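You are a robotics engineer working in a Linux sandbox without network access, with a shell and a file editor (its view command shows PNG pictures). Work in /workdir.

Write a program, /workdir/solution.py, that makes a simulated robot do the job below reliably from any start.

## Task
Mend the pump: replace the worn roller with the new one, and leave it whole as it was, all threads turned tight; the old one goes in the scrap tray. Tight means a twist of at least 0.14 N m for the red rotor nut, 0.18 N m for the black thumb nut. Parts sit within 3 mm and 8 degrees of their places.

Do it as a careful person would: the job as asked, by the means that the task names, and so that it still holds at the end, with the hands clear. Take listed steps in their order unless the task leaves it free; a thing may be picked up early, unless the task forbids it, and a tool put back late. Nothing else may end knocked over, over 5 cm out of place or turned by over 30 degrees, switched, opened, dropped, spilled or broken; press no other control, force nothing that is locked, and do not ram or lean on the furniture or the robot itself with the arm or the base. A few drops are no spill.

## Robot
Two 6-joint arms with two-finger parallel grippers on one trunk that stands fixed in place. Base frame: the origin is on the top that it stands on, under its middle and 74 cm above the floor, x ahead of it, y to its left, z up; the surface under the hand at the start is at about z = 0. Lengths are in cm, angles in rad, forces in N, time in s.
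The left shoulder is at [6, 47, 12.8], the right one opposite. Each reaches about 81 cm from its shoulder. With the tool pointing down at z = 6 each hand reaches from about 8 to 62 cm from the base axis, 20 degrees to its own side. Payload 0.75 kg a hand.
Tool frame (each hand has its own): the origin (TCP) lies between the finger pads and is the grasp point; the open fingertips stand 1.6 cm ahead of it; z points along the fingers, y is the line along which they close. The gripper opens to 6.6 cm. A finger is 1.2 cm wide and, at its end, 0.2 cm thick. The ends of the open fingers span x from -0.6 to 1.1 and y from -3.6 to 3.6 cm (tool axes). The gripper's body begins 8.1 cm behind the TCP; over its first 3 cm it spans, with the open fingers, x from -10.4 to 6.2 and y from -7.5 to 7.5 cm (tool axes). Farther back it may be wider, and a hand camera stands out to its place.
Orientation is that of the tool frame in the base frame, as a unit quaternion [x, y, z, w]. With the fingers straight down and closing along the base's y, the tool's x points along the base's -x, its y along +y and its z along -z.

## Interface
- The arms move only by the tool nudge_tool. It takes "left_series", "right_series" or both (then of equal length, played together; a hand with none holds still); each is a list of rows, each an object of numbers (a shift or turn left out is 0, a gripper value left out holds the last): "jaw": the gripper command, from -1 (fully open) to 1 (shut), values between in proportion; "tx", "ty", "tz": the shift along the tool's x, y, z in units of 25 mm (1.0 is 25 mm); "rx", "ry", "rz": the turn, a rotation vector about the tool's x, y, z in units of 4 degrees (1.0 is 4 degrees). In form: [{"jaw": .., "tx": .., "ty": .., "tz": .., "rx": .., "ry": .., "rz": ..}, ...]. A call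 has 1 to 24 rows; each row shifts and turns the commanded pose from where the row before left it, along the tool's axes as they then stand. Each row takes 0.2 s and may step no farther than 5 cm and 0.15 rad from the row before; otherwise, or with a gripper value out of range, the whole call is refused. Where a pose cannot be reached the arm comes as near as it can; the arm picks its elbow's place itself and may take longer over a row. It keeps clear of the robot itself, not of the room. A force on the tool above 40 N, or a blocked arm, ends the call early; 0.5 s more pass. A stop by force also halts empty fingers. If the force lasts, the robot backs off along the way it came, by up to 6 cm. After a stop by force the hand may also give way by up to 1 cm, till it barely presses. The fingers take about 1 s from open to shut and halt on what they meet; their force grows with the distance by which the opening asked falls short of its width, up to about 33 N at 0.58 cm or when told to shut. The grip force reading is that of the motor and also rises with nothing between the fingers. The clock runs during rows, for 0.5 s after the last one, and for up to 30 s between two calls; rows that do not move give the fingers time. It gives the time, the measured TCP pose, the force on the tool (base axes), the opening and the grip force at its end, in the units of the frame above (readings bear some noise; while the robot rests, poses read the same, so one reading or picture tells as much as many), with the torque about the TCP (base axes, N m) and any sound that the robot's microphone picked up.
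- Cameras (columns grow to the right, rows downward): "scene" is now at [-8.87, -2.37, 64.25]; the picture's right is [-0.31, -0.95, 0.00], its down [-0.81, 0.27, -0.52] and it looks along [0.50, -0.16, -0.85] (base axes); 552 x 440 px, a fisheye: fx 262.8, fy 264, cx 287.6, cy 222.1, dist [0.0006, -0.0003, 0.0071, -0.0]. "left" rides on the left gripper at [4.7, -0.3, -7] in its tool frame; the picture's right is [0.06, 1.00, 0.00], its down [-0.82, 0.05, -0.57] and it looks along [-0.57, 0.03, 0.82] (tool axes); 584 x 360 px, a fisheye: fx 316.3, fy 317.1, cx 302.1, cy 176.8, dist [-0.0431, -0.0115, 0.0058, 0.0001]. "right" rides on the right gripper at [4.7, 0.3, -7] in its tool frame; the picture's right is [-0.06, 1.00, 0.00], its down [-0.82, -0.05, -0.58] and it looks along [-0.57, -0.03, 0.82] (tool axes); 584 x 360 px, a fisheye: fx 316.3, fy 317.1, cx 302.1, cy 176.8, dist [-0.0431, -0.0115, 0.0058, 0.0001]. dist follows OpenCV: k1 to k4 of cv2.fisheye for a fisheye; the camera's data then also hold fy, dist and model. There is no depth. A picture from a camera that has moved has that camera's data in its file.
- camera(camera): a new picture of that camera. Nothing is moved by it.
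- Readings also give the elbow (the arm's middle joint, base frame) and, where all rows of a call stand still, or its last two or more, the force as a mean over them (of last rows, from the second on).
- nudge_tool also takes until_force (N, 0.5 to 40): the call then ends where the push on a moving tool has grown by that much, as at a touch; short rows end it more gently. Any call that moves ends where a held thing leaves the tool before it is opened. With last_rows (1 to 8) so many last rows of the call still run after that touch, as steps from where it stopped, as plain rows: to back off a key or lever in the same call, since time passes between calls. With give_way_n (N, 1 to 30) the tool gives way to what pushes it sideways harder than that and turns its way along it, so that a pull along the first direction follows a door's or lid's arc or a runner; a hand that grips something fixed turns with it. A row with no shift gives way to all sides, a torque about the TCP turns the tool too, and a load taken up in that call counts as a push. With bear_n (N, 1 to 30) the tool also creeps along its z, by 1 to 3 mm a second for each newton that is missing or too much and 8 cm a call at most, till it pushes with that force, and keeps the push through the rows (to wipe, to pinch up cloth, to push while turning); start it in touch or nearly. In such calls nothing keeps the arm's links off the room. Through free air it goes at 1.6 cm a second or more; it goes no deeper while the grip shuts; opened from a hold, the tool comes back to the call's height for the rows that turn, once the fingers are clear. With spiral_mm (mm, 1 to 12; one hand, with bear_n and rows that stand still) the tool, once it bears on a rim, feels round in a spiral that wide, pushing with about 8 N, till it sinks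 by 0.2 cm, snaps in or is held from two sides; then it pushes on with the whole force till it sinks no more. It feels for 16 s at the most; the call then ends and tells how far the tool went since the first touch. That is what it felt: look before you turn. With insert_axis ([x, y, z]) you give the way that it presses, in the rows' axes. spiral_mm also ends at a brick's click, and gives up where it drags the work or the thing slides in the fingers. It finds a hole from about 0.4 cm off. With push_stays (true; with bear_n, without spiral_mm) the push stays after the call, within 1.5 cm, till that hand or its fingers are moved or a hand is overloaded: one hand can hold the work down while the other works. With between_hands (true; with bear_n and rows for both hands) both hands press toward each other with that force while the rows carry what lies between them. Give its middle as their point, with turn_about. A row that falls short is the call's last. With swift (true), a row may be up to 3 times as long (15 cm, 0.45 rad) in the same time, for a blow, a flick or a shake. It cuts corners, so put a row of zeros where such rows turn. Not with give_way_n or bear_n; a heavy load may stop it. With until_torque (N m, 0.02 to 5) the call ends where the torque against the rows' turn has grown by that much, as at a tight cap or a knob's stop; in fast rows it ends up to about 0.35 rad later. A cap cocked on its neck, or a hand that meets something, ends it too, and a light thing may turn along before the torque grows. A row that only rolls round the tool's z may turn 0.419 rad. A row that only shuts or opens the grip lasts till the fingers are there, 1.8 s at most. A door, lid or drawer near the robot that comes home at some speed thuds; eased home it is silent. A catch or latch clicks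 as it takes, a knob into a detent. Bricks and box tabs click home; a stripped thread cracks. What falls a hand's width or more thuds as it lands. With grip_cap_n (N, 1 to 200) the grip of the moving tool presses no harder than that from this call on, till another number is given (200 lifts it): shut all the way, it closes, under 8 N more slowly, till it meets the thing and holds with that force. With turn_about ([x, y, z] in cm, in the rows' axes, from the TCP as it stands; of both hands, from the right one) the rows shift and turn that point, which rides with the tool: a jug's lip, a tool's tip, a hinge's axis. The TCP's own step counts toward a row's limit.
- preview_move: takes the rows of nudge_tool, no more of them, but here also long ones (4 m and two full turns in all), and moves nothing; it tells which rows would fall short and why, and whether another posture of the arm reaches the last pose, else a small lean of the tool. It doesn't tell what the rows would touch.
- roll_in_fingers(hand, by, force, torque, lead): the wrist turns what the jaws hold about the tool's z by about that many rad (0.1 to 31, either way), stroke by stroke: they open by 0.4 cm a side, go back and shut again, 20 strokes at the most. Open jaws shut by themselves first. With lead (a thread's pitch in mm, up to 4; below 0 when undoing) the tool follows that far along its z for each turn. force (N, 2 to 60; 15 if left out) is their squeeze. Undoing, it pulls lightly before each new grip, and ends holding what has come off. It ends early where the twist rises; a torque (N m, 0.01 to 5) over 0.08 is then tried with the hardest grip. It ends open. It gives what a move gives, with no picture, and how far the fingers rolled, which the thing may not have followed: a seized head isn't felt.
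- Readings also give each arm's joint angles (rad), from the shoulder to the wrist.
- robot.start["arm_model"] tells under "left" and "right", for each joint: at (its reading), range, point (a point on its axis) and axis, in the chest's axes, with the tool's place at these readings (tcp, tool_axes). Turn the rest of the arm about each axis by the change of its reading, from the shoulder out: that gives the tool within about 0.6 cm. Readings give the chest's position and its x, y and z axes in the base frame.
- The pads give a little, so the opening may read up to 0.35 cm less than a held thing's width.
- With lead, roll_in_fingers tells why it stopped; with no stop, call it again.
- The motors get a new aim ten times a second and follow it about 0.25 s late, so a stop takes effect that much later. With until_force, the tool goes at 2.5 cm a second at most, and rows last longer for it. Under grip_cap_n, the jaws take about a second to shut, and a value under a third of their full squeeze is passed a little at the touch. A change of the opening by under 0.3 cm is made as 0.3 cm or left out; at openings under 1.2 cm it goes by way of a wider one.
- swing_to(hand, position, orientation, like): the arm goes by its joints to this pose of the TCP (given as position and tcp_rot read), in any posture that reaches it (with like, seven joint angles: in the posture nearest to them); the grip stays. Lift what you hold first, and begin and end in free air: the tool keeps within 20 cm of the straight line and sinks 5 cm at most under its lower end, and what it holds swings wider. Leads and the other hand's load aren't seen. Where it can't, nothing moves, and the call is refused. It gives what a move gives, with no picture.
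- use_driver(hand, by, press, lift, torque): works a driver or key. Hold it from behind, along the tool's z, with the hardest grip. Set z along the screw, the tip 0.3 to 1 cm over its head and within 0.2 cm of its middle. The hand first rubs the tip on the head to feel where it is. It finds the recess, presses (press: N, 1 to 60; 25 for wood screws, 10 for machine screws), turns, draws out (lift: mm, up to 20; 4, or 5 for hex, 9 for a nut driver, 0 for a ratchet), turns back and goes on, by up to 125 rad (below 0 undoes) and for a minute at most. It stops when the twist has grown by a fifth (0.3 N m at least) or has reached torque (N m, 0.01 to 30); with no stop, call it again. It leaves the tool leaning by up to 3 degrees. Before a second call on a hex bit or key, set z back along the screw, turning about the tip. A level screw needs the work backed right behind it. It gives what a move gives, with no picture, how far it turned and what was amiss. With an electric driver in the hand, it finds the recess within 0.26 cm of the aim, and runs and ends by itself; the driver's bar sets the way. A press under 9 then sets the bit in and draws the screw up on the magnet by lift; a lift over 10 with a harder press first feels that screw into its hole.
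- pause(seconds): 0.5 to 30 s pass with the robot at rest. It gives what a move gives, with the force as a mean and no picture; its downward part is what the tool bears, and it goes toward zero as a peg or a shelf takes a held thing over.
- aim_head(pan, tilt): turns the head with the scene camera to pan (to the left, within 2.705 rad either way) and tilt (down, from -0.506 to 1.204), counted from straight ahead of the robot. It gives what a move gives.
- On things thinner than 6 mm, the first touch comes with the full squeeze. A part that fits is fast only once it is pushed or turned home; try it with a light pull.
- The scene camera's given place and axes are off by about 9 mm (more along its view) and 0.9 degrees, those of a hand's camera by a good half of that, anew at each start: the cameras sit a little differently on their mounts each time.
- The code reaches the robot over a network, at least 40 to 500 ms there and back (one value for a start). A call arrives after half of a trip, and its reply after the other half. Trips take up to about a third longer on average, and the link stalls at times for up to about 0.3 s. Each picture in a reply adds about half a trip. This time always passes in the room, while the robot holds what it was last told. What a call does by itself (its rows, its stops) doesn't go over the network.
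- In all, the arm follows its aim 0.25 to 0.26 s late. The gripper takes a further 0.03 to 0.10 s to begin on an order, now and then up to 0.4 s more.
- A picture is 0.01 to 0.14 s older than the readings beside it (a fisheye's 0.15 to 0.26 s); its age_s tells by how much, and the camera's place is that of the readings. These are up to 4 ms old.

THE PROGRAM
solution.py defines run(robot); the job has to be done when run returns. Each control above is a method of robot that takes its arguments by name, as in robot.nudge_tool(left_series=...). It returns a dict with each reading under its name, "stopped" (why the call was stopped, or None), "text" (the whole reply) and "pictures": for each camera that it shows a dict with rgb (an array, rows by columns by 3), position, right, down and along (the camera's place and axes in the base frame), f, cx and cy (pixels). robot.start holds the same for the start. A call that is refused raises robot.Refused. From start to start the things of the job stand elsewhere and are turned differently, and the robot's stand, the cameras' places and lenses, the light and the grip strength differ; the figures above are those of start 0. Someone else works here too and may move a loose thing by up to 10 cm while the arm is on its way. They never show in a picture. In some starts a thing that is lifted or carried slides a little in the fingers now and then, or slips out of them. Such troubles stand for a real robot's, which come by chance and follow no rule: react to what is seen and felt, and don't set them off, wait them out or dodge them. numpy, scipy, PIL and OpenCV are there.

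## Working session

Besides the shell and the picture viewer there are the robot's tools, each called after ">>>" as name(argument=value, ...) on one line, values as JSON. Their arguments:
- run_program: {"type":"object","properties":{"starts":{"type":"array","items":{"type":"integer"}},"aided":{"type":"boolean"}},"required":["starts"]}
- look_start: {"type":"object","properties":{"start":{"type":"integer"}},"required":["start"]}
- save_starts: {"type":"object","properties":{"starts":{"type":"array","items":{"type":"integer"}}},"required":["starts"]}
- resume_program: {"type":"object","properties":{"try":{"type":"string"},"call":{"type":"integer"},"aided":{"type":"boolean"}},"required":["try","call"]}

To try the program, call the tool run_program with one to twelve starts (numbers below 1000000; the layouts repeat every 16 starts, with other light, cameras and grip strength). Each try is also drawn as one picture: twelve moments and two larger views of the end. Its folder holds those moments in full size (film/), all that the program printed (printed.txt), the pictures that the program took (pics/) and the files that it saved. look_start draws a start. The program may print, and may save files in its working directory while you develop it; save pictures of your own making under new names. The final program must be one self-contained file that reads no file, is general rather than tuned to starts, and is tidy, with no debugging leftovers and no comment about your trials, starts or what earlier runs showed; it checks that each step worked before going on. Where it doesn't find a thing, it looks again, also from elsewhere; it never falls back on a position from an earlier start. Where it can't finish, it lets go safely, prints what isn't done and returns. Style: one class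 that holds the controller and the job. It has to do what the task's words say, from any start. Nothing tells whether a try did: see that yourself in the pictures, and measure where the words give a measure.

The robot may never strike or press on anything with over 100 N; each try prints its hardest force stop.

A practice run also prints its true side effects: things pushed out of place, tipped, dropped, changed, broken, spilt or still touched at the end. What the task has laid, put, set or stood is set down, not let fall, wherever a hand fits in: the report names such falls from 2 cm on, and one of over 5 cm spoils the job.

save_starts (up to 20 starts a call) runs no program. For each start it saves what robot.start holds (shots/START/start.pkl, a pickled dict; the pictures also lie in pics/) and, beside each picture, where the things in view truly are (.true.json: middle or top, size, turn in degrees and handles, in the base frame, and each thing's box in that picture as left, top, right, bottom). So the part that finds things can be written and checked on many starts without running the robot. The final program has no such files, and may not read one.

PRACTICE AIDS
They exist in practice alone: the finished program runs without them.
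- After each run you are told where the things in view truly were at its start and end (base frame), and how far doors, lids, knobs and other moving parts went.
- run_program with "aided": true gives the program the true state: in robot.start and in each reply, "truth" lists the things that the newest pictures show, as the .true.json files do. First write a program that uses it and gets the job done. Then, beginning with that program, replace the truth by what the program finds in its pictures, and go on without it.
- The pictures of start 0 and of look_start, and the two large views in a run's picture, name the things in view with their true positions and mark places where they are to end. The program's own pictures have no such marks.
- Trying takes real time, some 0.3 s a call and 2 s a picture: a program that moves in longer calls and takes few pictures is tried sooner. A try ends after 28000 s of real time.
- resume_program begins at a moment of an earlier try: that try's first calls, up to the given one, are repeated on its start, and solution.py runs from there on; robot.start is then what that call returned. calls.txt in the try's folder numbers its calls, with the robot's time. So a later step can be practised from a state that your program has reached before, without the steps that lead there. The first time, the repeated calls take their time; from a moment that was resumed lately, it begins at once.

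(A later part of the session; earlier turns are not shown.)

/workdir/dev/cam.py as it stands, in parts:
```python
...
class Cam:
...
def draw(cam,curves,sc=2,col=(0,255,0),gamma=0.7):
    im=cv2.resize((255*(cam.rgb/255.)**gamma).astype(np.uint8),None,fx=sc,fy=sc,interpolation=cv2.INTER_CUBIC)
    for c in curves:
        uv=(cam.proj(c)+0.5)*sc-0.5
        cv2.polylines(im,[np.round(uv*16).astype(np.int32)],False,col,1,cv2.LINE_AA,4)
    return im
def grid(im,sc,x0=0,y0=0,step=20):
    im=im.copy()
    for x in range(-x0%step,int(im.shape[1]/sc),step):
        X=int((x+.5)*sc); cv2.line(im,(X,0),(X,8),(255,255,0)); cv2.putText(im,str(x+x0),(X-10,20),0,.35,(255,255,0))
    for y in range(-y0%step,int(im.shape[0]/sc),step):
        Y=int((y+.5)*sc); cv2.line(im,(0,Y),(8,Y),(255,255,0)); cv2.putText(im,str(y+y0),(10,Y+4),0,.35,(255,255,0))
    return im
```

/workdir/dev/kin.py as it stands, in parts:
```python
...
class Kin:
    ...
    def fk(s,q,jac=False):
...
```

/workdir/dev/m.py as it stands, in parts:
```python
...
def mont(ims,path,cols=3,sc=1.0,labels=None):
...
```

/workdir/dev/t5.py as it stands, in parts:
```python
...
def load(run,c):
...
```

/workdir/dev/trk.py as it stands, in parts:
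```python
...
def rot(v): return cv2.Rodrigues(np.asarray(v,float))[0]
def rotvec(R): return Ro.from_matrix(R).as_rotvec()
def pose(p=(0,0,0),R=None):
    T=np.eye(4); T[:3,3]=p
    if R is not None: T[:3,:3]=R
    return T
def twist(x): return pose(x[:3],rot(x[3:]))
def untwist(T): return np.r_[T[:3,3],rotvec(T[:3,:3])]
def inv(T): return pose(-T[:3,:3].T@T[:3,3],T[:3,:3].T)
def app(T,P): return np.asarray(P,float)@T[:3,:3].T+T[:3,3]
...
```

View /workdir/view/a.png

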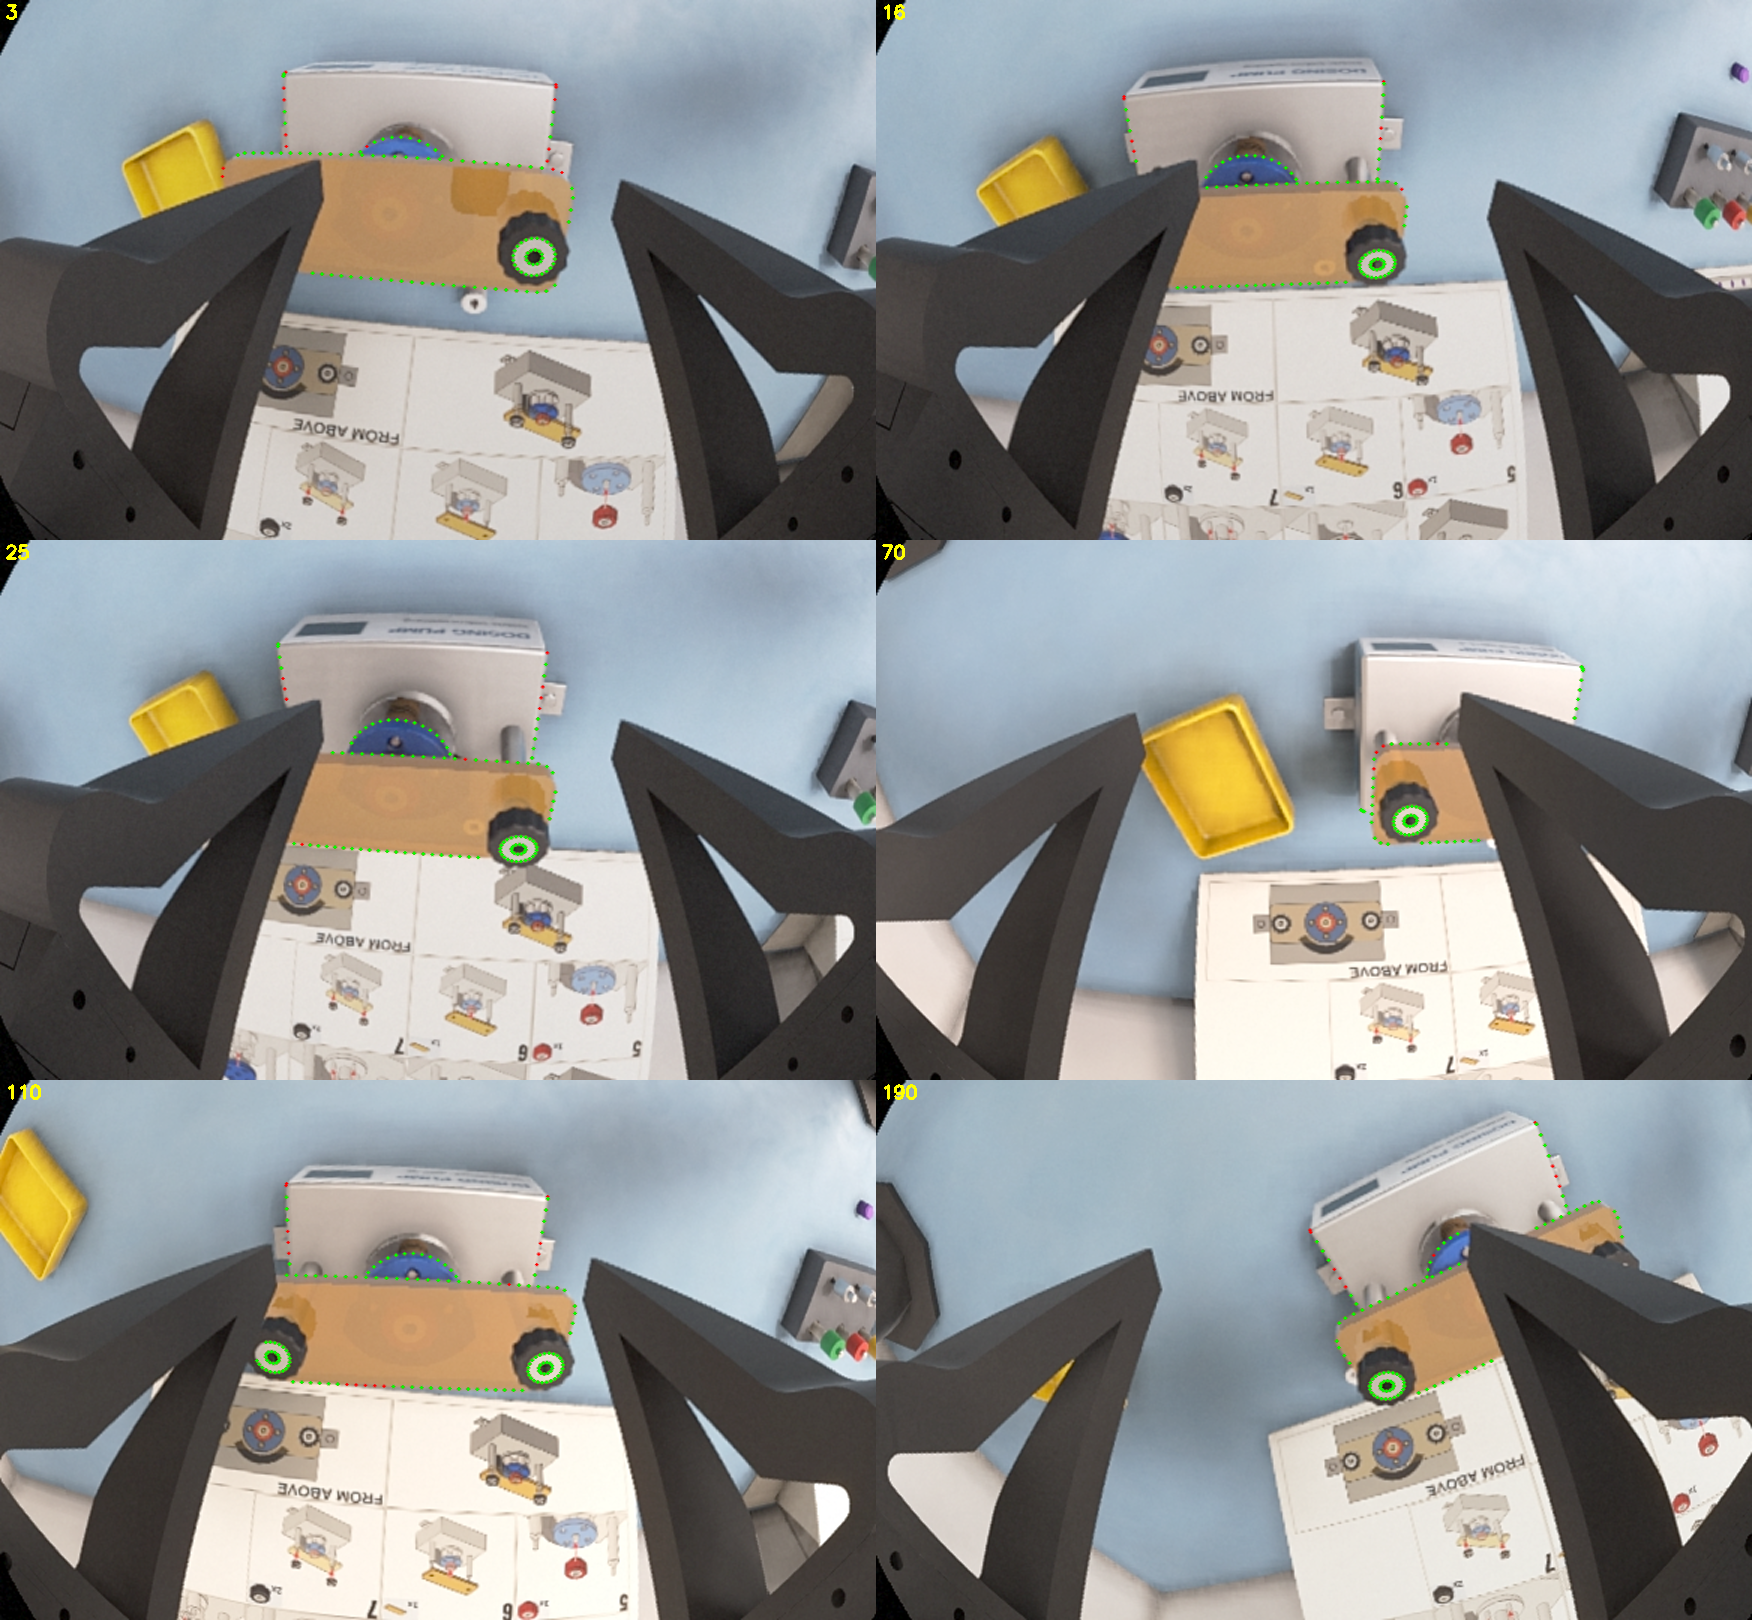

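```bash
cd /workdir/dev; cat > t6.py <<'E'
from trk import *
from kin import Kin
from scipy.optimize import least_squares
V=pickle.load(open('poses.pkl','rb'))
for run,s in (('004_start14',14),('004_start7',7),('003_start0',0)):
  st=pickle.load(open(f'../shots/{s}/start.pkl','rb'))
  for h in('left','right'):
    K=Kin(st['arm_model'][h])
    S=[v for v in V if v['run']==run and v['e']['hand']==h and v['frac']>.7 and v['n']>70]
    if not S: continue
    for v in S:
        r=v['e']['read']; v['q']=np.array(r[h+'_joint angles'])[Kin.J]
        Tt=pose(r[h+'_position'],Ro.from_quat(r[h+'_tcp_rot']).as_matrix()); v['X']=inv(Tt)@v['T']
    X=pose(np.mean([v['X'][:3,3] for v in S],0),Ro.from_matrix([v['X'][:3,:3] for v in S]).mean().as_matrix())
    for v in S:
        v['Tt']=v['T']@inv(X); v['Tc']=pose(v['c0']+[0])@inv(v['M'])
        p,R,J=K.fk(v['q'],True); v['J']=J; v['Tq']=pose(p,R)
        C=np.linalg.inv(v['H']/0.6**2+1e-3*np.eye(6))+np.diag([.02**2]*3+[.001**2]*3); v['L']=np.linalg.cholesky(np.linalg.inv(C)).T
    def pred(v,x,mode):
        T=v['Tt']; q=v['q']
        if 'j' in mode:
            dq=x[6:12].copy()
            if 'g' in mode: 
                J=v['J']; dq[1]+=x[24]*(J[2,1]+45)/10; dq[2]+=x[25]*(J[2,2]+30)/10; dq[4]+=x[26]*J[2,4]/10;dq[3]+=x[27]*J[2,3]/10
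            if 's' in mode: dq+=x[28:34]*(q-S[0]['q'])
            T=pose(*K.fk(q+dq))@inv(v['Tq'])@T
        if 'w' in mode: T=pose(T[:3,3]+x[12:15],rot(x[15:18])@T[:3,:3])
        if 'b' in mode: T=twist(x[18:24])@T
        return T@twist(x[:6])@X
    print(run,h,len(S))
    for mode in ['w','b','j','jg','js','jb','jw','jgsb']:
        def f(x): return np.concatenate([v['L']@untwist(inv(pred(v,x,mode))@v['Tc']) for v in S]+[x*.3])
        o=least_squares(f,np.zeros(34),loss='soft_l1',max_nfev=15)
        e=np.array([np.r_[app(pred(v,o.x,mode)@inv(X),[0,0,5])-app(v['Tc']@inv(X),[0,0,5]),np.degrees(rotvec(pred(v,o.x,mode)[:3,:3]@v['Tc'][:3,:3].T))] for v in S])
        print('  ',mode.ljust(5),round(o.cost/len(S),1),1.48*np.median(np.abs(e),0),'mount',np.round(o.x[:3],2),np.round(np.degrees(o.x[3:6]),1),'dq',np.round(np.degrees(o.x[6:12]),1) if mode=='j' else '')
E
time python3 t6.py
```

```text
004_start14 left 68
   w     10.9 [0.124 0.041 0.062 0.181 0.218 0.282] mount [-0.18 -0.18 -0.25] [ 1.   0.  -2.1] dq 
   b     25.7 [0.064 0.06  0.054 0.198 0.245 0.152] mount [-0.18 -0.01 -0.07] [-3.  -4.6 -0.1] dq 
   j     31.9 [0.239 0.251 0.269 2.963 2.293 2.109] mount [-0. -0. -0.] [-1.7 -1.2  0.8] dq [ 0.4  0.1 -0.7 -2.6 -0.3 -0.8]
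   jg    29.7 [0.225 0.241 0.26  2.791 1.933 2.019] mount [-0. -0. -0.] [-1.8 -1.3  0.7] dq 
   js    15.5 [0.064 0.076 0.072 0.551 0.917 0.375] mount [-0. -0. -0.] [-2.8 -0.5 -0.1] dq 
   jb    12.4 [0.067 0.082 0.061 0.114 0.673 0.113] mount [ 0. -0. -0.] [-0.7 -0.9 -0.1] dq 
   jw    19.8 [0.163 0.187 0.19  1.833 0.701 1.396] mount [-0. -0. -0.] [-1.3 -1.   0.3] dq 
   jgsb  4.6 [0.046 0.04  0.039 0.114 0.099 0.084] mount [ 0.   -0.01 -0.  ] [ 1.6 -0.1 -0.6] dq 
004_start14 right 33
   w     6.9 [0.054 0.103 0.086 0.242 0.1   0.356] mount [-0.44  0.75  0.38] [-0.  -0.5 -4.7] dq 
   b     18.0 [0.203 0.188 0.18  0.406 0.301 0.368] mount [-0.71  0.91 -0.46] [-0.4  0.6 -3.3] dq 
   j     3.5 [0.055 0.098 0.043 0.362 0.17  0.275] mount [-0.53  0.66  0.08] [-0.1  0.1 -2.8] dq [-1.5 -0.7  0.6  3.3  0.1 -0.7]
   jg    5.8 [0.12  0.095 0.06  0.186 0.484 0.126] mount [-0.24  0.41 -0.04] [-0.5 -0.4 -1.7] dq 
   js    3.0 [0.062 0.069 0.051 0.38  0.091 0.252] mount [-0.51  0.63  0.05] [-0.1  0.2 -1.7] dq 
   jb    3.5 [0.036 0.074 0.026 0.157 0.132 0.158] mount [-0.6   0.76  0.07] [-0.2 -0.2 -3.2] dq 
   jw    9.4 [0.147 0.155 0.058 0.231 0.456 0.117] mount [-0.1   0.2   0.02] [-0.7 -0.6 -0.9] dq 
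   jgsb  4.2 [0.101 0.066 0.042 0.291 0.324 0.231] mount [-0.24  0.41  0.01] [-0.6 -0.7 -1.5] dq 
004_start7 left 66
   w     18.3 [0.236 0.249 0.266 1.819 0.572 1.06 ] mount [-0.21  0.72 -0.1 ] [-1.1 -0.6 -0.8] dq 
   b     16.7 [0.088 0.083 0.084 0.585 1.129 0.623] mount [-0.34  0.16 -0.23] [-3.3  1.9  0.8] dq 
   j     11.5 [0.08  0.093 0.129 0.39  0.564 0.181] mount [-0.01  0.09  0.  ] [-1.   0.1 -0.1] dq [-2.1  0.3 -0.7  1.1  3.7 -0.1]
   jg    8.6 [0.065 0.093 0.085 0.413 0.465 0.196] mount [-0.1   0.46  0.03] [-0.9 -0.2 -1. ] dq 
   js    11.5 [0.088 0.097 0.146 0.565 0.709 0.38 ] mount [-0.01  0.04 -0.  ] [-0.9  0.6 -0.1] dq 
   jb    8.3 [0.058 0.099 0.098 0.32  0.355 0.311] mount [-0.05  0.23 -0.01] [-0.9 -0.1 -0.8] dq 
   jw    9.7 [0.075 0.084 0.133 0.345 0.431 0.27 ] mount [-0.01  0.21 -0.  ] [-1.1 -0.2 -1. ] dq 
   jgsb  11.1 [0.069 0.094 0.1   0.57  0.642 0.365] mount [-0.  0. -0.] [-1.3  0.8 -0.2] dq 
004_start7 right 33
   w     7.7 [0.206 0.068 0.06  0.313 0.68  0.188] mount [-0.35  0.11  0.02] [-1.1 -1.   3. ] dq 
   b     5.9 [0.063 0.057 0.113 0.178 0.187 0.176] mount [-0.63  0.37 -0.08] [-0.2 -0.1  2.4] dq 
   j     3.5 [0.043 0.051 0.04  0.152 0.13  0.131] mount [-0.65  0.32 -0.23] [-0.3 -0.1  5.4] dq [-0.7  0.   0.5  0.7  0.8 -3.3]
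   jg    3.2 [0.039 0.044 0.048 0.177 0.194 0.126] mount [-0.62  0.33 -0.28] [-0.3 -0.1  3.4] dq 
   js    3.4 [0.045 0.041 0.054 0.191 0.161 0.155] mount [-0.46  0.29 -0.09] [-0.3 -0.4  0.4] dq 
   jb    7.9 [0.173 0.148 0.062 0.34  0.446 0.158] mount [-0.2   0.11 -0.  ] [-0.9 -0.7  1. ] dq 
   jw    3.1 [0.047 0.03  0.029 0.227 0.136 0.115] mount [-0.49  0.28 -0.04] [-0.5 -0.4  1. ] dq 
   jgsb  3.9 [0.061 0.06  0.042 0.313 0.267 0.188] mount [-0.38  0.23 -0.01] [-0.6 -0.6  0.7] dq 
003_start0 left 13
   w     10.5 [0.058 0.049 0.054 0.216 0.29  0.409] mount [-0.2  -0.1  -0.28] [-0.6 -0.6 -0.2] dq 
   b     20.0 [0.064 0.148 0.106 0.43  0.58  0.365] mount [-0.23 -0.1  -0.37] [-0.4  0.2 -2.2] dq 
   j     7.8 [0.066 0.067 0.06  0.209 0.126 0.086] mount [-0.11 -0.05 -0.  ] [-0.5 -0.6 -0.5] dq [-0.9 -0.1  0.6  2.3 -0.6  0.5]
   jg    9.9 [0.108 0.049 0.077 0.214 0.139 0.087] mount [-0.03 -0.01 -0.  ] [-0.5 -0.7 -0.4] dq 
   js    10.0 [0.109 0.06  0.064 0.116 0.094 0.052] mount [-0.02 -0.01 -0.  ] [-0.5 -0.6 -0.5] dq 
   jb    6.7 [0.028 0.049 0.012 0.175 0.074 0.078] mount [-0.22 -0.12 -0.03] [-0.5 -0.6 -0.7] dq 
   jw    7.8 [0.081 0.072 0.068 0.221 0.116 0.076] mount [-0.1  -0.05 -0.  ] [-0.5 -0.6 -1.3] dq 
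   jgsb  9.2 [0.085 0.062 0.071 0.079 0.102 0.098] mount [-0.05 -0.02 -0.  ] [-0.5 -0.7 -0.5] dq 
real	1m41.900s
user	1m51.646s
sys	0m0.116s
```

```bash
cd /workdir/dev; python3 - <<'E'
s=open('t6.py').read()
a=s.index("        def f(x)"); b=s.index("        e=np.array")
s=s[:a]+'''        def f(x): return np.array([v['L']@untwist(inv(pred(v,x,mode))@v['Tc']) for v in S])
        sg=np.r_[[.5]*3,[.01]*3,[.05]*6,[1]*3,[.05]*3,[.3]*3,[.003,.003,.02],[.02]*4,[.02]*6]
        act=list(range(6))+[i for k,r in dict(j=range(6,12),w=range(12,18),b=range(18,24),g=range(24,28),s=range(28,34)).items() if k in mode for i in r]
        x=np.zeros(34)
        for it in range(3):
            r=f(x); Jm=np.stack([(f(x+1e-5*np.eye(34)[i])-r)/1e-5 for i in act],-1); d=np.zeros(len(act))
            for k in range(20):
                rr=r+Jm@d; w=1/(1+(rr**2).sum(1)/12)
                d=-np.linalg.solve(np.einsum('n,nia,nib->ab',w,Jm,Jm)+np.diag(1/sg[act]**2),np.einsum('n,nia,ni->a',w,Jm,r)+x[act]/sg[act]**2)
            x[act]+=d
        class o: pass
        o.x=x;o.cost=np.median((f(x)**2).sum(1))*len(S)
'''+s[b:]
s=s.replace("if mode=='j' else ''","if mode in('j','jg') else '',np.round(np.degrees(o.x[24:28]),2) if mode=='jg' else ''").replace("'js','jb','jw',","'js','jw',")
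open('t6.py','w').write(s)
E
time python3 t6.py
```

```text
004_start14 left 68
   w     14.4 [0.059 0.027 0.052 0.129 0.172 0.22 ] mount [ 0.07 -0.28 -0.06] [ 0.7 -0.   0.1] dq  
   b     13.9 [0.059 0.038 0.066 0.121 0.17  0.145] mount [ 0.56 -0.5  -0.21] [-3.6 -4.9  0.1] dq  
   j     4.1 [0.035 0.026 0.033 0.132 0.081 0.082] mount [-0.07 -0.47 -0.83] [ 0.   0.1 -0.1] dq [ 2.2  1.1 -1.1 -6.9  1.1  0.5] 
   jg    4.2 [0.033 0.031 0.023 0.116 0.089 0.074] mount [-0.03 -0.46 -0.92] [ 0.1 -0.  -0.1] dq [ 2.1  1.4 -1.4 -6.9  1.3  0.5] [ 0.06 -0.36  0.37  0.36]
   js    2.0 [0.022 0.024 0.036 0.103 0.074 0.09 ] mount [ 0.01 -0.38 -1.  ] [ 0.3 -0.1 -0. ] dq  
   jw    2.0 [0.023 0.023 0.021 0.113 0.091 0.064] mount [ 0.02 -0.35 -0.63] [ 0.4 -0.2 -0. ] dq  
   jgsb  1.5 [0.021 0.022 0.023 0.117 0.069 0.076] mount [ 0.03 -0.34 -0.52] [ 0.4 -0.2 -0. ] dq  
004_start14 right 33
   w     28.4 [0.056 0.1   0.075 0.203 0.115 0.368] mount [-0.46  0.74  0.28] [-0.  -0.4 -3.6] dq  
   b     59.9 [0.071 0.111 0.114 0.556 0.202 0.406] mount [-0.59  0.7   0.02] [-0.9  1.5 -2.9] dq  
   j     4.9 [0.05  0.062 0.042 0.245 0.163 0.228] mount [-0.47  0.59  0.12] [-0.3 -0.1 -0.1] dq [-1.5 -0.5  0.2  3.1  0.4 -3.5] 
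   jg    4.8 [0.053 0.056 0.049 0.275 0.143 0.239] mount [-0.48  0.59  0.11] [-0.3 -0.1 -0.1] dq [-1.4 -0.5  0.3  3.1  0.4 -3.5] [-0.04  0.04  0.01  0.02]
   js    4.3 [0.057 0.062 0.052 0.266 0.167 0.225] mount [-0.49  0.58  0.14] [-0.3 -0.1 -0.1] dq  
   jw    2.0 [0.022 0.031 0.031 0.165 0.087 0.138] mount [-0.49  0.66  0.09] [-0.1 -0.2 -0.1] dq  
   jgsb  1.2 [0.021 0.025 0.02  0.179 0.053 0.126] mount [-0.51  0.66 -0.03] [-0.1 -0.1 -0.1] dq  
004_start7 left 66
   w     59.1 [0.038 0.049 0.107 0.648 0.52  0.669] mount [-0.13  0.56  0.37] [-0.8 -0.2 -0.9] dq  
   b     63.1 [0.053 0.053 0.081 0.55  1.358 0.719] mount [-0.28  0.37  0.16] [-2.9  2.1 -1.5] dq  
   j     37.3 [0.052 0.057 0.118 0.406 0.482 0.194] mount [-0.21  0.52 -0.08] [-0.9  0.2 -0.1] dq [-1.6  0.8 -1.3  1.1  3.7  0.3] 
   jg    39.1 [0.053 0.057 0.094 0.463 0.371 0.174] mount [-0.16  0.55 -0.15] [-0.9 -0.  -0.1] dq [-1.7  1.1 -1.5  1.2  3.9  0.3] [ 0.21 -0.37  0.31  0.39]
   js    25.7 [0.077 0.054 0.07  0.398 0.334 0.181] mount [-0.17  0.63 -0.41] [-0.8 -0.1 -0.1] dq  
   jw    7.2 [0.034 0.052 0.087 0.254 0.269 0.274] mount [-0.19  0.52  0.02] [-0.8 -0.3 -0.1] dq  
   jgsb  5.9 [0.034 0.059 0.063 0.315 0.215 0.272] mount [-0.19  0.54 -0.06] [-0.8 -0.1 -0.1] dq  
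004_start7 right 33
   w     6.3 [0.045 0.024 0.056 0.239 0.14  0.19 ] mount [-0.56  0.37 -0.05] [-0.4 -0.4  2.7] dq  
   b     13.7 [0.055 0.037 0.084 0.142 0.3   0.153] mount [-0.63  0.38 -0.07] [-0.1  0.1  2.5] dq  
   j     3.8 [0.031 0.047 0.037 0.154 0.149 0.137] mount [-0.57  0.35 -0.21] [-0.3 -0.1  0.1] dq [-0.7  0.2  0.2  0.7  0.9  2. ] 
   jg    2.9 [0.027 0.041 0.04  0.174 0.155 0.147] mount [-0.56  0.34 -0.27] [-0.3 -0.2  0.1] dq [-0.7  0.3  0.2  0.8  1.   2. ] [ 0.03 -0.18  0.32  0.17]
   js    2.8 [0.036 0.036 0.043 0.17  0.153 0.125] mount [-0.53  0.33 -0.23] [-0.3 -0.2  0.1] dq  
   jw    1.2 [0.026 0.022 0.027 0.168 0.138 0.113] mount [-0.53  0.37 -0.19] [-0.4 -0.2  0.1] dq  
   jgsb  1.3 [0.026 0.024 0.031 0.152 0.137 0.098] mount [-0.54  0.37 -0.2 ] [-0.4 -0.2  0.1] dq  
003_start0 left 13
   w     19.6 [0.06  0.045 0.056 0.248 0.245 0.443] mount [-0.21 -0.09 -0.28] [-0.6 -0.6 -0. ] dq  
   b     191.9 [0.082 0.075 0.053 0.304 0.635 0.644] mount [-0.29 -0.05 -0.13] [ 0.2  0.8 -1.9] dq  
   j     4.7 [0.037 0.029 0.019 0.194 0.097 0.072] mount [-0.18 -0.09  0.18] [-0.5 -0.6 -0. ] dq [-0.9 -0.3  0.6  2.3 -0.4  1. ] 
   jg    4.8 [0.034 0.031 0.018 0.207 0.107 0.071] mount [-0.18 -0.1   0.18] [-0.5 -0.6 -0. ] dq [-0.9 -0.3  0.6  2.3 -0.4  1. ] [-0.01  0.07  0.    0.35]
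   js    3.3 [0.032 0.018 0.024 0.108 0.124 0.104] mount [-0.19 -0.1  -0.14] [-0.5 -0.6 -0. ] dq  
   jw    2.2 [0.008 0.029 0.027 0.181 0.091 0.067] mount [-0.2  -0.1  -0.17] [-0.5 -0.6 -0.1] dq  
   jgsb  1.7 [0.013 0.018 0.018 0.108 0.103 0.058] mount [-0.2  -0.11 -0.29] [-0.5 -0.6 -0. ] dq  
real	0m12.964s
user	0m13.066s
sys	0m0.068s
```

```bash
cd /workdir/dev; cat >> t6.py <<'E'
        if mode=='jw' and h=='left' and s in(7,14):
            x0=o.x
            for k,v in enumerate(S):
                if k%2 and k<36 or (s==14 and k>44): continue
                Tt=v['Tc']@inv(X)@inv(twist(x0[:6])); e=np.r_[Tt[:3,3]-v['Tt'][:3,3],rotvec(Tt[:3,:3]@v['Tt'][:3,:3].T)]
                print('>',v['e']['tag'].ljust(10),np.round(v['q'],2),'e',np.round(e[:3],2),np.round(np.degrees(e[3:]),1),'dq',np.round(np.degrees(np.linalg.solve(v['J'],e)),1))
E
python3 t6.py | grep "^>" | sed 's/  */ /g'
```

```text
> jaw [1.08 0.28 1.14 0. 1.71 1.08] e [0.79 0.08 0.02] [ 4.5 -5.2 -0.5] dq [ 2.1 1.9 -2.9 -6.8 2.5 0.6]
> [ 1.03 0.66 0.63 -0. 1.85 1.03] e [ 0.33 0.02 -0.11] [ 4.5 -4.8 0.5] dq [ 2.2 2.7 -4.6 -6.7 3.4 0.8]
> [1.18 0.58 0.71 0. 1.88 1.18] e [1.09 0.12 0.12] [ 3.7 -2.8 0.4] dq [ 0.4 4.2 -7.5 -4.2 5.7 -0.4]
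> [1.12 0.54 0.92 0. 1.7 1.12] e [ 0.56 -0.03 -0.05] [ 4.5 -5.5 -0.4] dq [ 2.2 2.4 -3.9 -7. 3.2 1. ]
> [1. 0.61 0.7 0. 1.82 1. ] e [ 0.36 0.05 -0.13] [ 4.7 -4.7 0.3] dq [ 2.2 2.3 -3.8 -6.7 2.9 0.7]
> [1.02 0.6 0.74 0. 1.8 1.02] e [ 0.41 0.06 -0.12] [ 4.5 -4.9 0.1] dq [ 2.1 2.1 -3.4 -6.7 2.6 0.6]
> [ 1.16 0.52 0.9 -0. 1.74 1.16] e [ 0.64 0.03 -0.03] [ 3.9 -5.3 -0.6] dq [ 1.9 2.1 -3.4 -6.5 2.8 0.4]
> [1.07 0.59 0.72 0. 1.83 0.88] e [ 0.42 0.02 -0.11] [ 4.4 -5.1 0.3] dq [ 2.2 2.4 -4. -6.9 3. 0.7]
> [ 1.16 0.53 0.81 -0. 1.8 1.1 ] e [ 0.53 -0.03 0.02] [ 4.1 -5.3 0.3] dq [ 2.1 2.5 -4.3 -6.7 3.4 0.8]
> [1.08 0.55 0.84 0.08 1.61 0.44] e [ 0.48 0.06 -0.37] [ 4.4 -5.1 -0.3] dq [ 2.1 2.1 -3.3 -6.8 2.7 0.7]
> [ 1.11 0.55 0.79 -0. 1.79 1.36] e [ 0.48 0.03 -0.08] [ 4.2 -5.3 0.1] dq [ 2.1 2.1 -3.5 -6.8 2.7 0.7]
> [ 0.9 0.52 0.79 0. 1.86 -0.29] e [ 0.37 0.05 -0.11] [ 5.2 -4.3 0.3] dq [ 2.3 2.1 -3.3 -6.8 2.6 0.9]
> [ 1.11 0.4 1.09 -0. 1.64 0.72] e [0.68 0.05 0.02] [ 4.2 -5.4 -0.9] dq [ 2.1 1.7 -2.8 -6.8 2.4 0.6]
> [ 1.03 0.36 1.11 -0. 1.67 -0.26] e [ 0.73 0.1 -0.11] [ 4.5 -5.1 -0.9] dq [ 2.1 1.7 -2.4 -6.7 1.9 0.4]
> [1.07 0.27 1.29 0. 1.6 0.51] e [0.77 0.03 0.03] [ 5. -5.5 -1. ] dq [ 2.4 2. -3. -7.1 2.7 1.3]
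> [0.99 0.6 0.62 0. 1.91 0.07] e [ 0.41 -0.15 0.28] [ 6.1 -3.5 1.3] dq [ 2.2 6.7 -12.5 -6.7 9. 1.2]
> step0_30 [1.09 0.67 0.68 0. 1.79 1.06] e [ 0.39 0.04 -0.13] [ 4.4 -5.2 0.1] dq [ 2.1 2.5 -4.2 -6.8 3.2 0.7]
> step0_-30 [1.03 0.67 0.67 0. 1.79 1.06] e [ 0.35 0.06 -0.12] [ 4.4 -4.9 0. ] dq [ 2.1 2.2 -3.7 -6.7 2.8 0.6]
> step0_30 [ 1.09 0.67 0.68 -0. 1.78 1.06] e [ 0.41 0.04 -0.13] [ 4.3 -5.3 -0. ] dq [ 2.1 2.4 -4. -6.8 3. 0.6]
> step0_0 [ 1.06 0.67 0.67 -0. 1.79 1.06] e [ 0.35 -0. -0.11] [ 4.6 -5.1 0.1] dq [ 2.2 2.8 -4.7 -6.8 3.5 0.8]
> step1_30 [ 1.06 0.69 0.67 -0. 1.79 1.06] e [ 0.32 -0. -0.02] [ 4.5 -5.2 0. ] dq [ 2.3 2.6 -4.6 -6.9 3.4 0.8]
> step1_0 [ 1.06 0.69 0.68 -0. 1.79 1.06] e [ 0.38 0.02 -0.14] [ 4.5 -5.1 -0.1] dq [ 2.1 2.6 -4.4 -6.8 3.3 0.7]
> step1_-30 [ 1.06 0.69 0.67 -0. 1.79 1.06] e [ 0.37 0.02 -0.22] [ 4.6 -5. 0.1] dq [ 2.1 2.6 -4.3 -6.7 3.2 0.8]
> step1_0 [ 1.06 0.68 0.67 -0. 1.79 1.06] e [ 0.36 0.01 -0.12] [ 4.5 -5.1 0.1] dq [ 2.2 2.6 -4.5 -6.8 3.4 0.8]
> step1_30 [1.06 0.71 0.67 0. 1.79 1.06] e [ 0.34 0.06 -0.1 ] [ 4.4 -5.1 -0.2] dq [ 2.1 2.3 -3.9 -6.7 3. 0.7]
> step1_0 [1.06 0.71 0.67 0. 1.8 1.06] e [ 0.33 0.02 -0.15] [ 4.5 -5.1 -0. ] dq [ 2.2 2.5 -4.2 -6.7 3.2 0.8]
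> step2_30 [1.06 0.71 0.69 0. 1.79 1.06] e [ 0.37 0.03 -0.12] [ 4.5 -5.2 -0.3] dq [ 2.2 2.4 -4.1 -6.8 3.1 0.7]
> [0.97 0.44 1.01 0. 1.69 0.97] e [0.38 1.15 0.14] [2.1 3.2 1.8] dq [-1.8 1.3 -2.3 1.5 4.6 0.2]
> [0.94 0.38 1.08 0.23 1.65 0.97] e [0.43 1.13 0.14] [2.3 3.5 0.9] dq [-1.8 1.5 -2.4 1.6 4.9 0.4]
> [1.12 0.34 1.09 0.05 1.72 1.12] e [0.56 1.27 0.18] [2.6 2.9 1.6] dq [-2. 0.8 -1.6 1.5 4.3 0.1]
> [1.05 0.4 1.08 0.01 1.39 1.04] e [ 0.51 1.16 -0.14] [2.4 3.5 1.7] dq [-1.8 1.3 -2.4 1.8 4.9 0.2]
> [ 1.18 0.47 0.99 -0.05 1.78 1.17] e [0.57 1.24 0.29] [2.8 2.5 2.2] dq [-1.8 0.9 -1.9 1.3 4.5 0.3]
> [ 1.17 0.57 0.75 -0. 1.82 1.91] e [0.65 1.26 0.22] [2.7 2.7 1.8] dq [-1.8 1.4 -2.9 1.5 5.1 0.4]
> [ 1.03 0.52 0.87 -0. 1.75 1.03] e [0.48 1.21 0.17] [2.3 3.1 1.7] dq [-1.8 1.4 -2.8 1.5 4.9 0.2]
> [ 1.02 0.67 0.67 -0. 1.81 2.22] e [0.49 1.22 0.11] [2.4 3. 1.8] dq [-1.6 2. -3.9 1.3 5.5 0.4]
> [ 1.01 0.58 0.81 -0. 1.75 0.71] e [0.36 1.05 0.48] [2.7 3.6 1.8] dq [-1.6 2.7 -5.7 1.6 7.1 0.5]
> [ 1.21 0.49 0.91 -0.01 1.71 1.34] e [0.66 1.23 0.19] [3. 2.6 2.1] dq [-1.8 1.2 -2.4 1.3 4.9 0.5]
> [ 1.07 0.36 1.12 -0.01 1.69 0.42] e [0.52 1.26 0.09] [2.2 3. 1.8] dq [-2. 0.8 -1.4 1.5 4. -0.1]
> [ 1.22 0.57 0.8 -0.01 1.77 1.41] e [0.67 1.3 0.21] [2.8 2.6 1.9] dq [-1.8 1. -2.1 1.4 4.7 0.3]
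> [ 1.11 0.26 1.34 -0. 1.57 0.44] e [0.5 1.21 0.2 ] [2.7 2.9 2.1] dq [-2. 0.9 -1.6 1.4 4.5 0.1]
> [ 1.04 0.28 1.31 -0. 1.57 0.66] e [0.46 1.16 0.15] [2.5 3. 2.1] dq [-1.9 1.1 -1.8 1.4 4.4 0.1]
> [ 1.08 0.35 1.17 -0. 1.64 0.7 ] e [0.51 1.23 0.17] [2.6 2.9 2. ] dq [-1.9 1. -1.8 1.4 4.4 0.1]
> step0_30 [ 1.04 0.44 1.07 -0. 1.63 1.01] e [0.47 1.21 0.16] [2.3 3.1 1.9] dq [-1.8 1.1 -2.1 1.5 4.5 0.1]
> step0_-30 [ 0.98 0.45 1.06 -0. 1.64 1.01] e [0.36 1.16 0.13] [2.2 3.2 1.8] dq [-1.7 1.3 -2.3 1.5 4.7 0.1]
> step0_30 [ 1.04 0.45 1.06 -0. 1.64 1.01] e [0.51 1.2 0.16] [2.3 3.1 1.9] dq [-1.8 1.1 -2.2 1.5 4.5 0.1]
> step1_30 [ 1.01 0.47 1.07 -0. 1.63 1.01] e [0.34 1.27 0.09] [1.8 1.7 0.4] dq [-1.3 -0.1 0.1 0.4 2.5 -0.9]
> step1_0 [ 1.01 0.47 1.07 -0. 1.64 1.01] e [0.42 1.24 0.14] [2.3 3.2 1.8] dq [-1.8 1.1 -2. 1.5 4.6 -0. ]
> step1_-30 [ 1.01 0.45 1.07 -0. 1.63 1. ] e [ 0.48 1.19 -0.09] [2.5 3.4 1.8] dq [-1.9 1.5 -2.3 1.6 4.7 0. ]
> step1_0 [ 1.01 0.44 1.07 -0. 1.63 1. ] e [0.45 1.16 0.15] [2.1 3.1 1.8] dq [-1.8 1.2 -2.2 1.5 4.5 0. ]
> step1_30 [ 1.01 0.47 1.06 -0. 1.63 1. ] e [0.33 1.26 0.19] [1.4 1.5 0.4] dq [-1.3 -0.5 0.4 0.5 2. -0.9]
> step1_0 [ 1.01 0.48 1.06 -0. 1.63 1. ] e [0.32 1.28 0.07] [1.9 1.7 0.5] dq [-1.3 -0.1 0.1 0.4 2.5 -0.8]
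> step2_30 [ 1.01 0.48 1.08 -0. 1.63 1. ] e [0.39 1.27 0.08] [1.7 1.8 0.4] dq [-1.4 -0.1 0.1 0.6 2.4 -1. ]
> step2_0 [ 1.01 0.48 1.08 -0. 1.63 1. ] e [0.34 1.28 0.06] [1.8 1.9 0.6] dq [-1.4 -0.1 0. 0.6 2.5 -0.8]
> step2_-30 [ 1.01 0.48 1.05 -0. 1.63 1. ] e [0.34 1.32 0.01] [1.7 2.1 0.5] dq [-1.5 -0.1 0.2 0.8 2.5 -1. ]
> step2_0 [ 1.01 0.47 1.05 -0. 1.63 1. ] e [0.32 1.27 0.07] [1.8 1.7 0.4] dq [-1.3 -0.1 0.1 0.5 2.5 -0.9]
> step2_30 [ 1.01 0.47 1.08 -0. 1.63 1.01] e [0.32 1.27 0.06] [1.8 1.4 0.3] dq [-1.2 -0.3 0.4 0.2 2.1 -0.9]
> step2_0 [ 1.01 0.47 1.07 -0. 1.64 1.01] e [0.33 1.27 0.06] [1.8 1.6 0.4] dq [-1.3 -0.2 0.2 0.4 2.3 -0.9]
> step3_30 [1.01 0.47 1.07 0.02 1.63 1.01] e [0.47 1.2 0.16] [2.2 3.2 1.7] dq [-1.9 1.2 -2.1 1.6 4.5 0. ]
> step3_0 [1.01 0.47 1.06 0. 1.63 1.01] e [0.46 1.19 0.14] [2.1 3.2 1.8] dq [-1.9 1.1 -2. 1.5 4.4 0. ]
> step3_-30 [ 1.01 0.47 1.06 -0.03 1.63 1.01] e [0.37 1.29 0.04] [1.7 2. 0.6] dq [-1.5 -0.1 0. 0.8 2.5 -0.9]
> step3_0 [ 1.01 0.47 1.06 -0. 1.63 1.01] e [0.36 1.28 0.06] [1.7 1.8 0.4] dq [-1.4 -0.1 0.1 0.6 2.4 -1. ]
> step3_30 [1.01 0.47 1.06 0.02 1.63 1.01] e [0.33 1.32 0.06] [1.8 1.7 0.2] dq [-1.4 -0.3 0.4 0.5 2.3 -1. ]
> step3_0 [ 1.01 0.47 1.06 -0. 1.64 1.01] e [0.44 1.17 0.15] [2.1 3.3 1.8] dq [-1.9 1.2 -2.2 1.7 4.5 0. ]
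> step4_30 [ 1.01 0.47 1.06 -0. 1.65 1.01] e [0.39 1.23 0.05] [1.5 1.7 0.4] dq [-1.4 -0.2 0.3 0.6 2.1 -1. ]
> step4_0 [ 1.01 0.47 1.06 -0. 1.64 1.01] e [0.32 1.29 0.06] [1.8 1.9 0.5] dq [-1.4 -0.1 0. 0.6 2.6 -0.9]
> step4_-30 [ 1.01 0.47 1.06 -0. 1.61 1.01] e [0.29 1.3 0.01] [1.7 1.9 0.4] dq [-1.4 -0.2 0.4 0.7 2.3 -0.9]
> step4_0 [ 1.01 0.46 1.05 -0. 1.64 1.01] e [0.32 1.29 0.05] [1.7 1.9 0.4] dq [-1.4 -0.2 0.3 0.7 2.3 -0.9]
> step4_30 [ 1.01 0.46 1.06 -0. 1.65 1.01] e [0.35 1.29 0.08] [1.6 1.7 0.4] dq [-1.4 -0.3 0.3 0.6 2.2 -1. ]
> step4_0 [ 1.01 0.46 1.06 -0. 1.64 1.01] e [0.34 1.3 0.05] [1.6 1.9 0.5] dq [-1.5 -0.2 0.3 0.7 2.3 -1. ]
> step5_30 [ 1.01 0.46 1.06 -0. 1.64 1.03] e [0.31 1.27 0.07] [1.7 1.8 0.5] dq [-1.3 -0.2 0.1 0.6 2.4 -0.8]
> step5_0 [ 1.01 0.46 1.06 -0. 1.64 1.01] e [0.36 1.25 0.08] [1.8 2. 0.7] dq [-1.5 0.1 -0.3 0.7 2.8 -0.7]
> step5_-30 [ 1.01 0.46 1.06 -0. 1.63 0.99] e [0.38 1.29 0.02] [1.7 2.1 0.5] dq [-1.5 -0. 0. 0.8 2.5 -1. ]
> step5_0 [ 1.01 0.46 1.06 -0. 1.63 1. ] e [0.3 1.31 0.04] [1.7 1.5 0.3] dq [-1.3 -0.4 0.6 0.4 2. -0.9]
> step5_30 [ 1.01 0.46 1.06 -0. 1.63 1.04] e [0.46 1.17 0.13] [2.1 3.2 1.8] dq [-1.8 1.1 -2.1 1.6 4.4 0. ]
> step5_0 [ 1.01 0.46 1.06 -0. 1.63 1.01] e [0.35 1.31 0.05] [1.7 2. 0.5] dq [-1.5 -0.2 0.2 0.7 2.5 -1. ]
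```

```bash
cd /workdir/dev; cat > t4.py <<'E'
from cam import *; from m import mont
log=pickle.load(open('../runs/004_start14/log.pkl','rb'))
def crop(i,x0,y0,w,h,sc=2): return grid(draw(Cam(dict(log[i],rgb=log[i]['rgb'][y0:y0+h,x0:x0+w])),[],sc,gamma=.5),sc,x0,y0)
print([e['read']['left_gripper_width'] for e in log[:5]])
mont([crop(0,0,90,584,270,2.5),crop(1,0,90,584,270,2.5)],'../view/a.png',1,1)
E
python3 t4.py
```

```text
[6.6, 3.3, 5.0, 1.7, 6.58]
```

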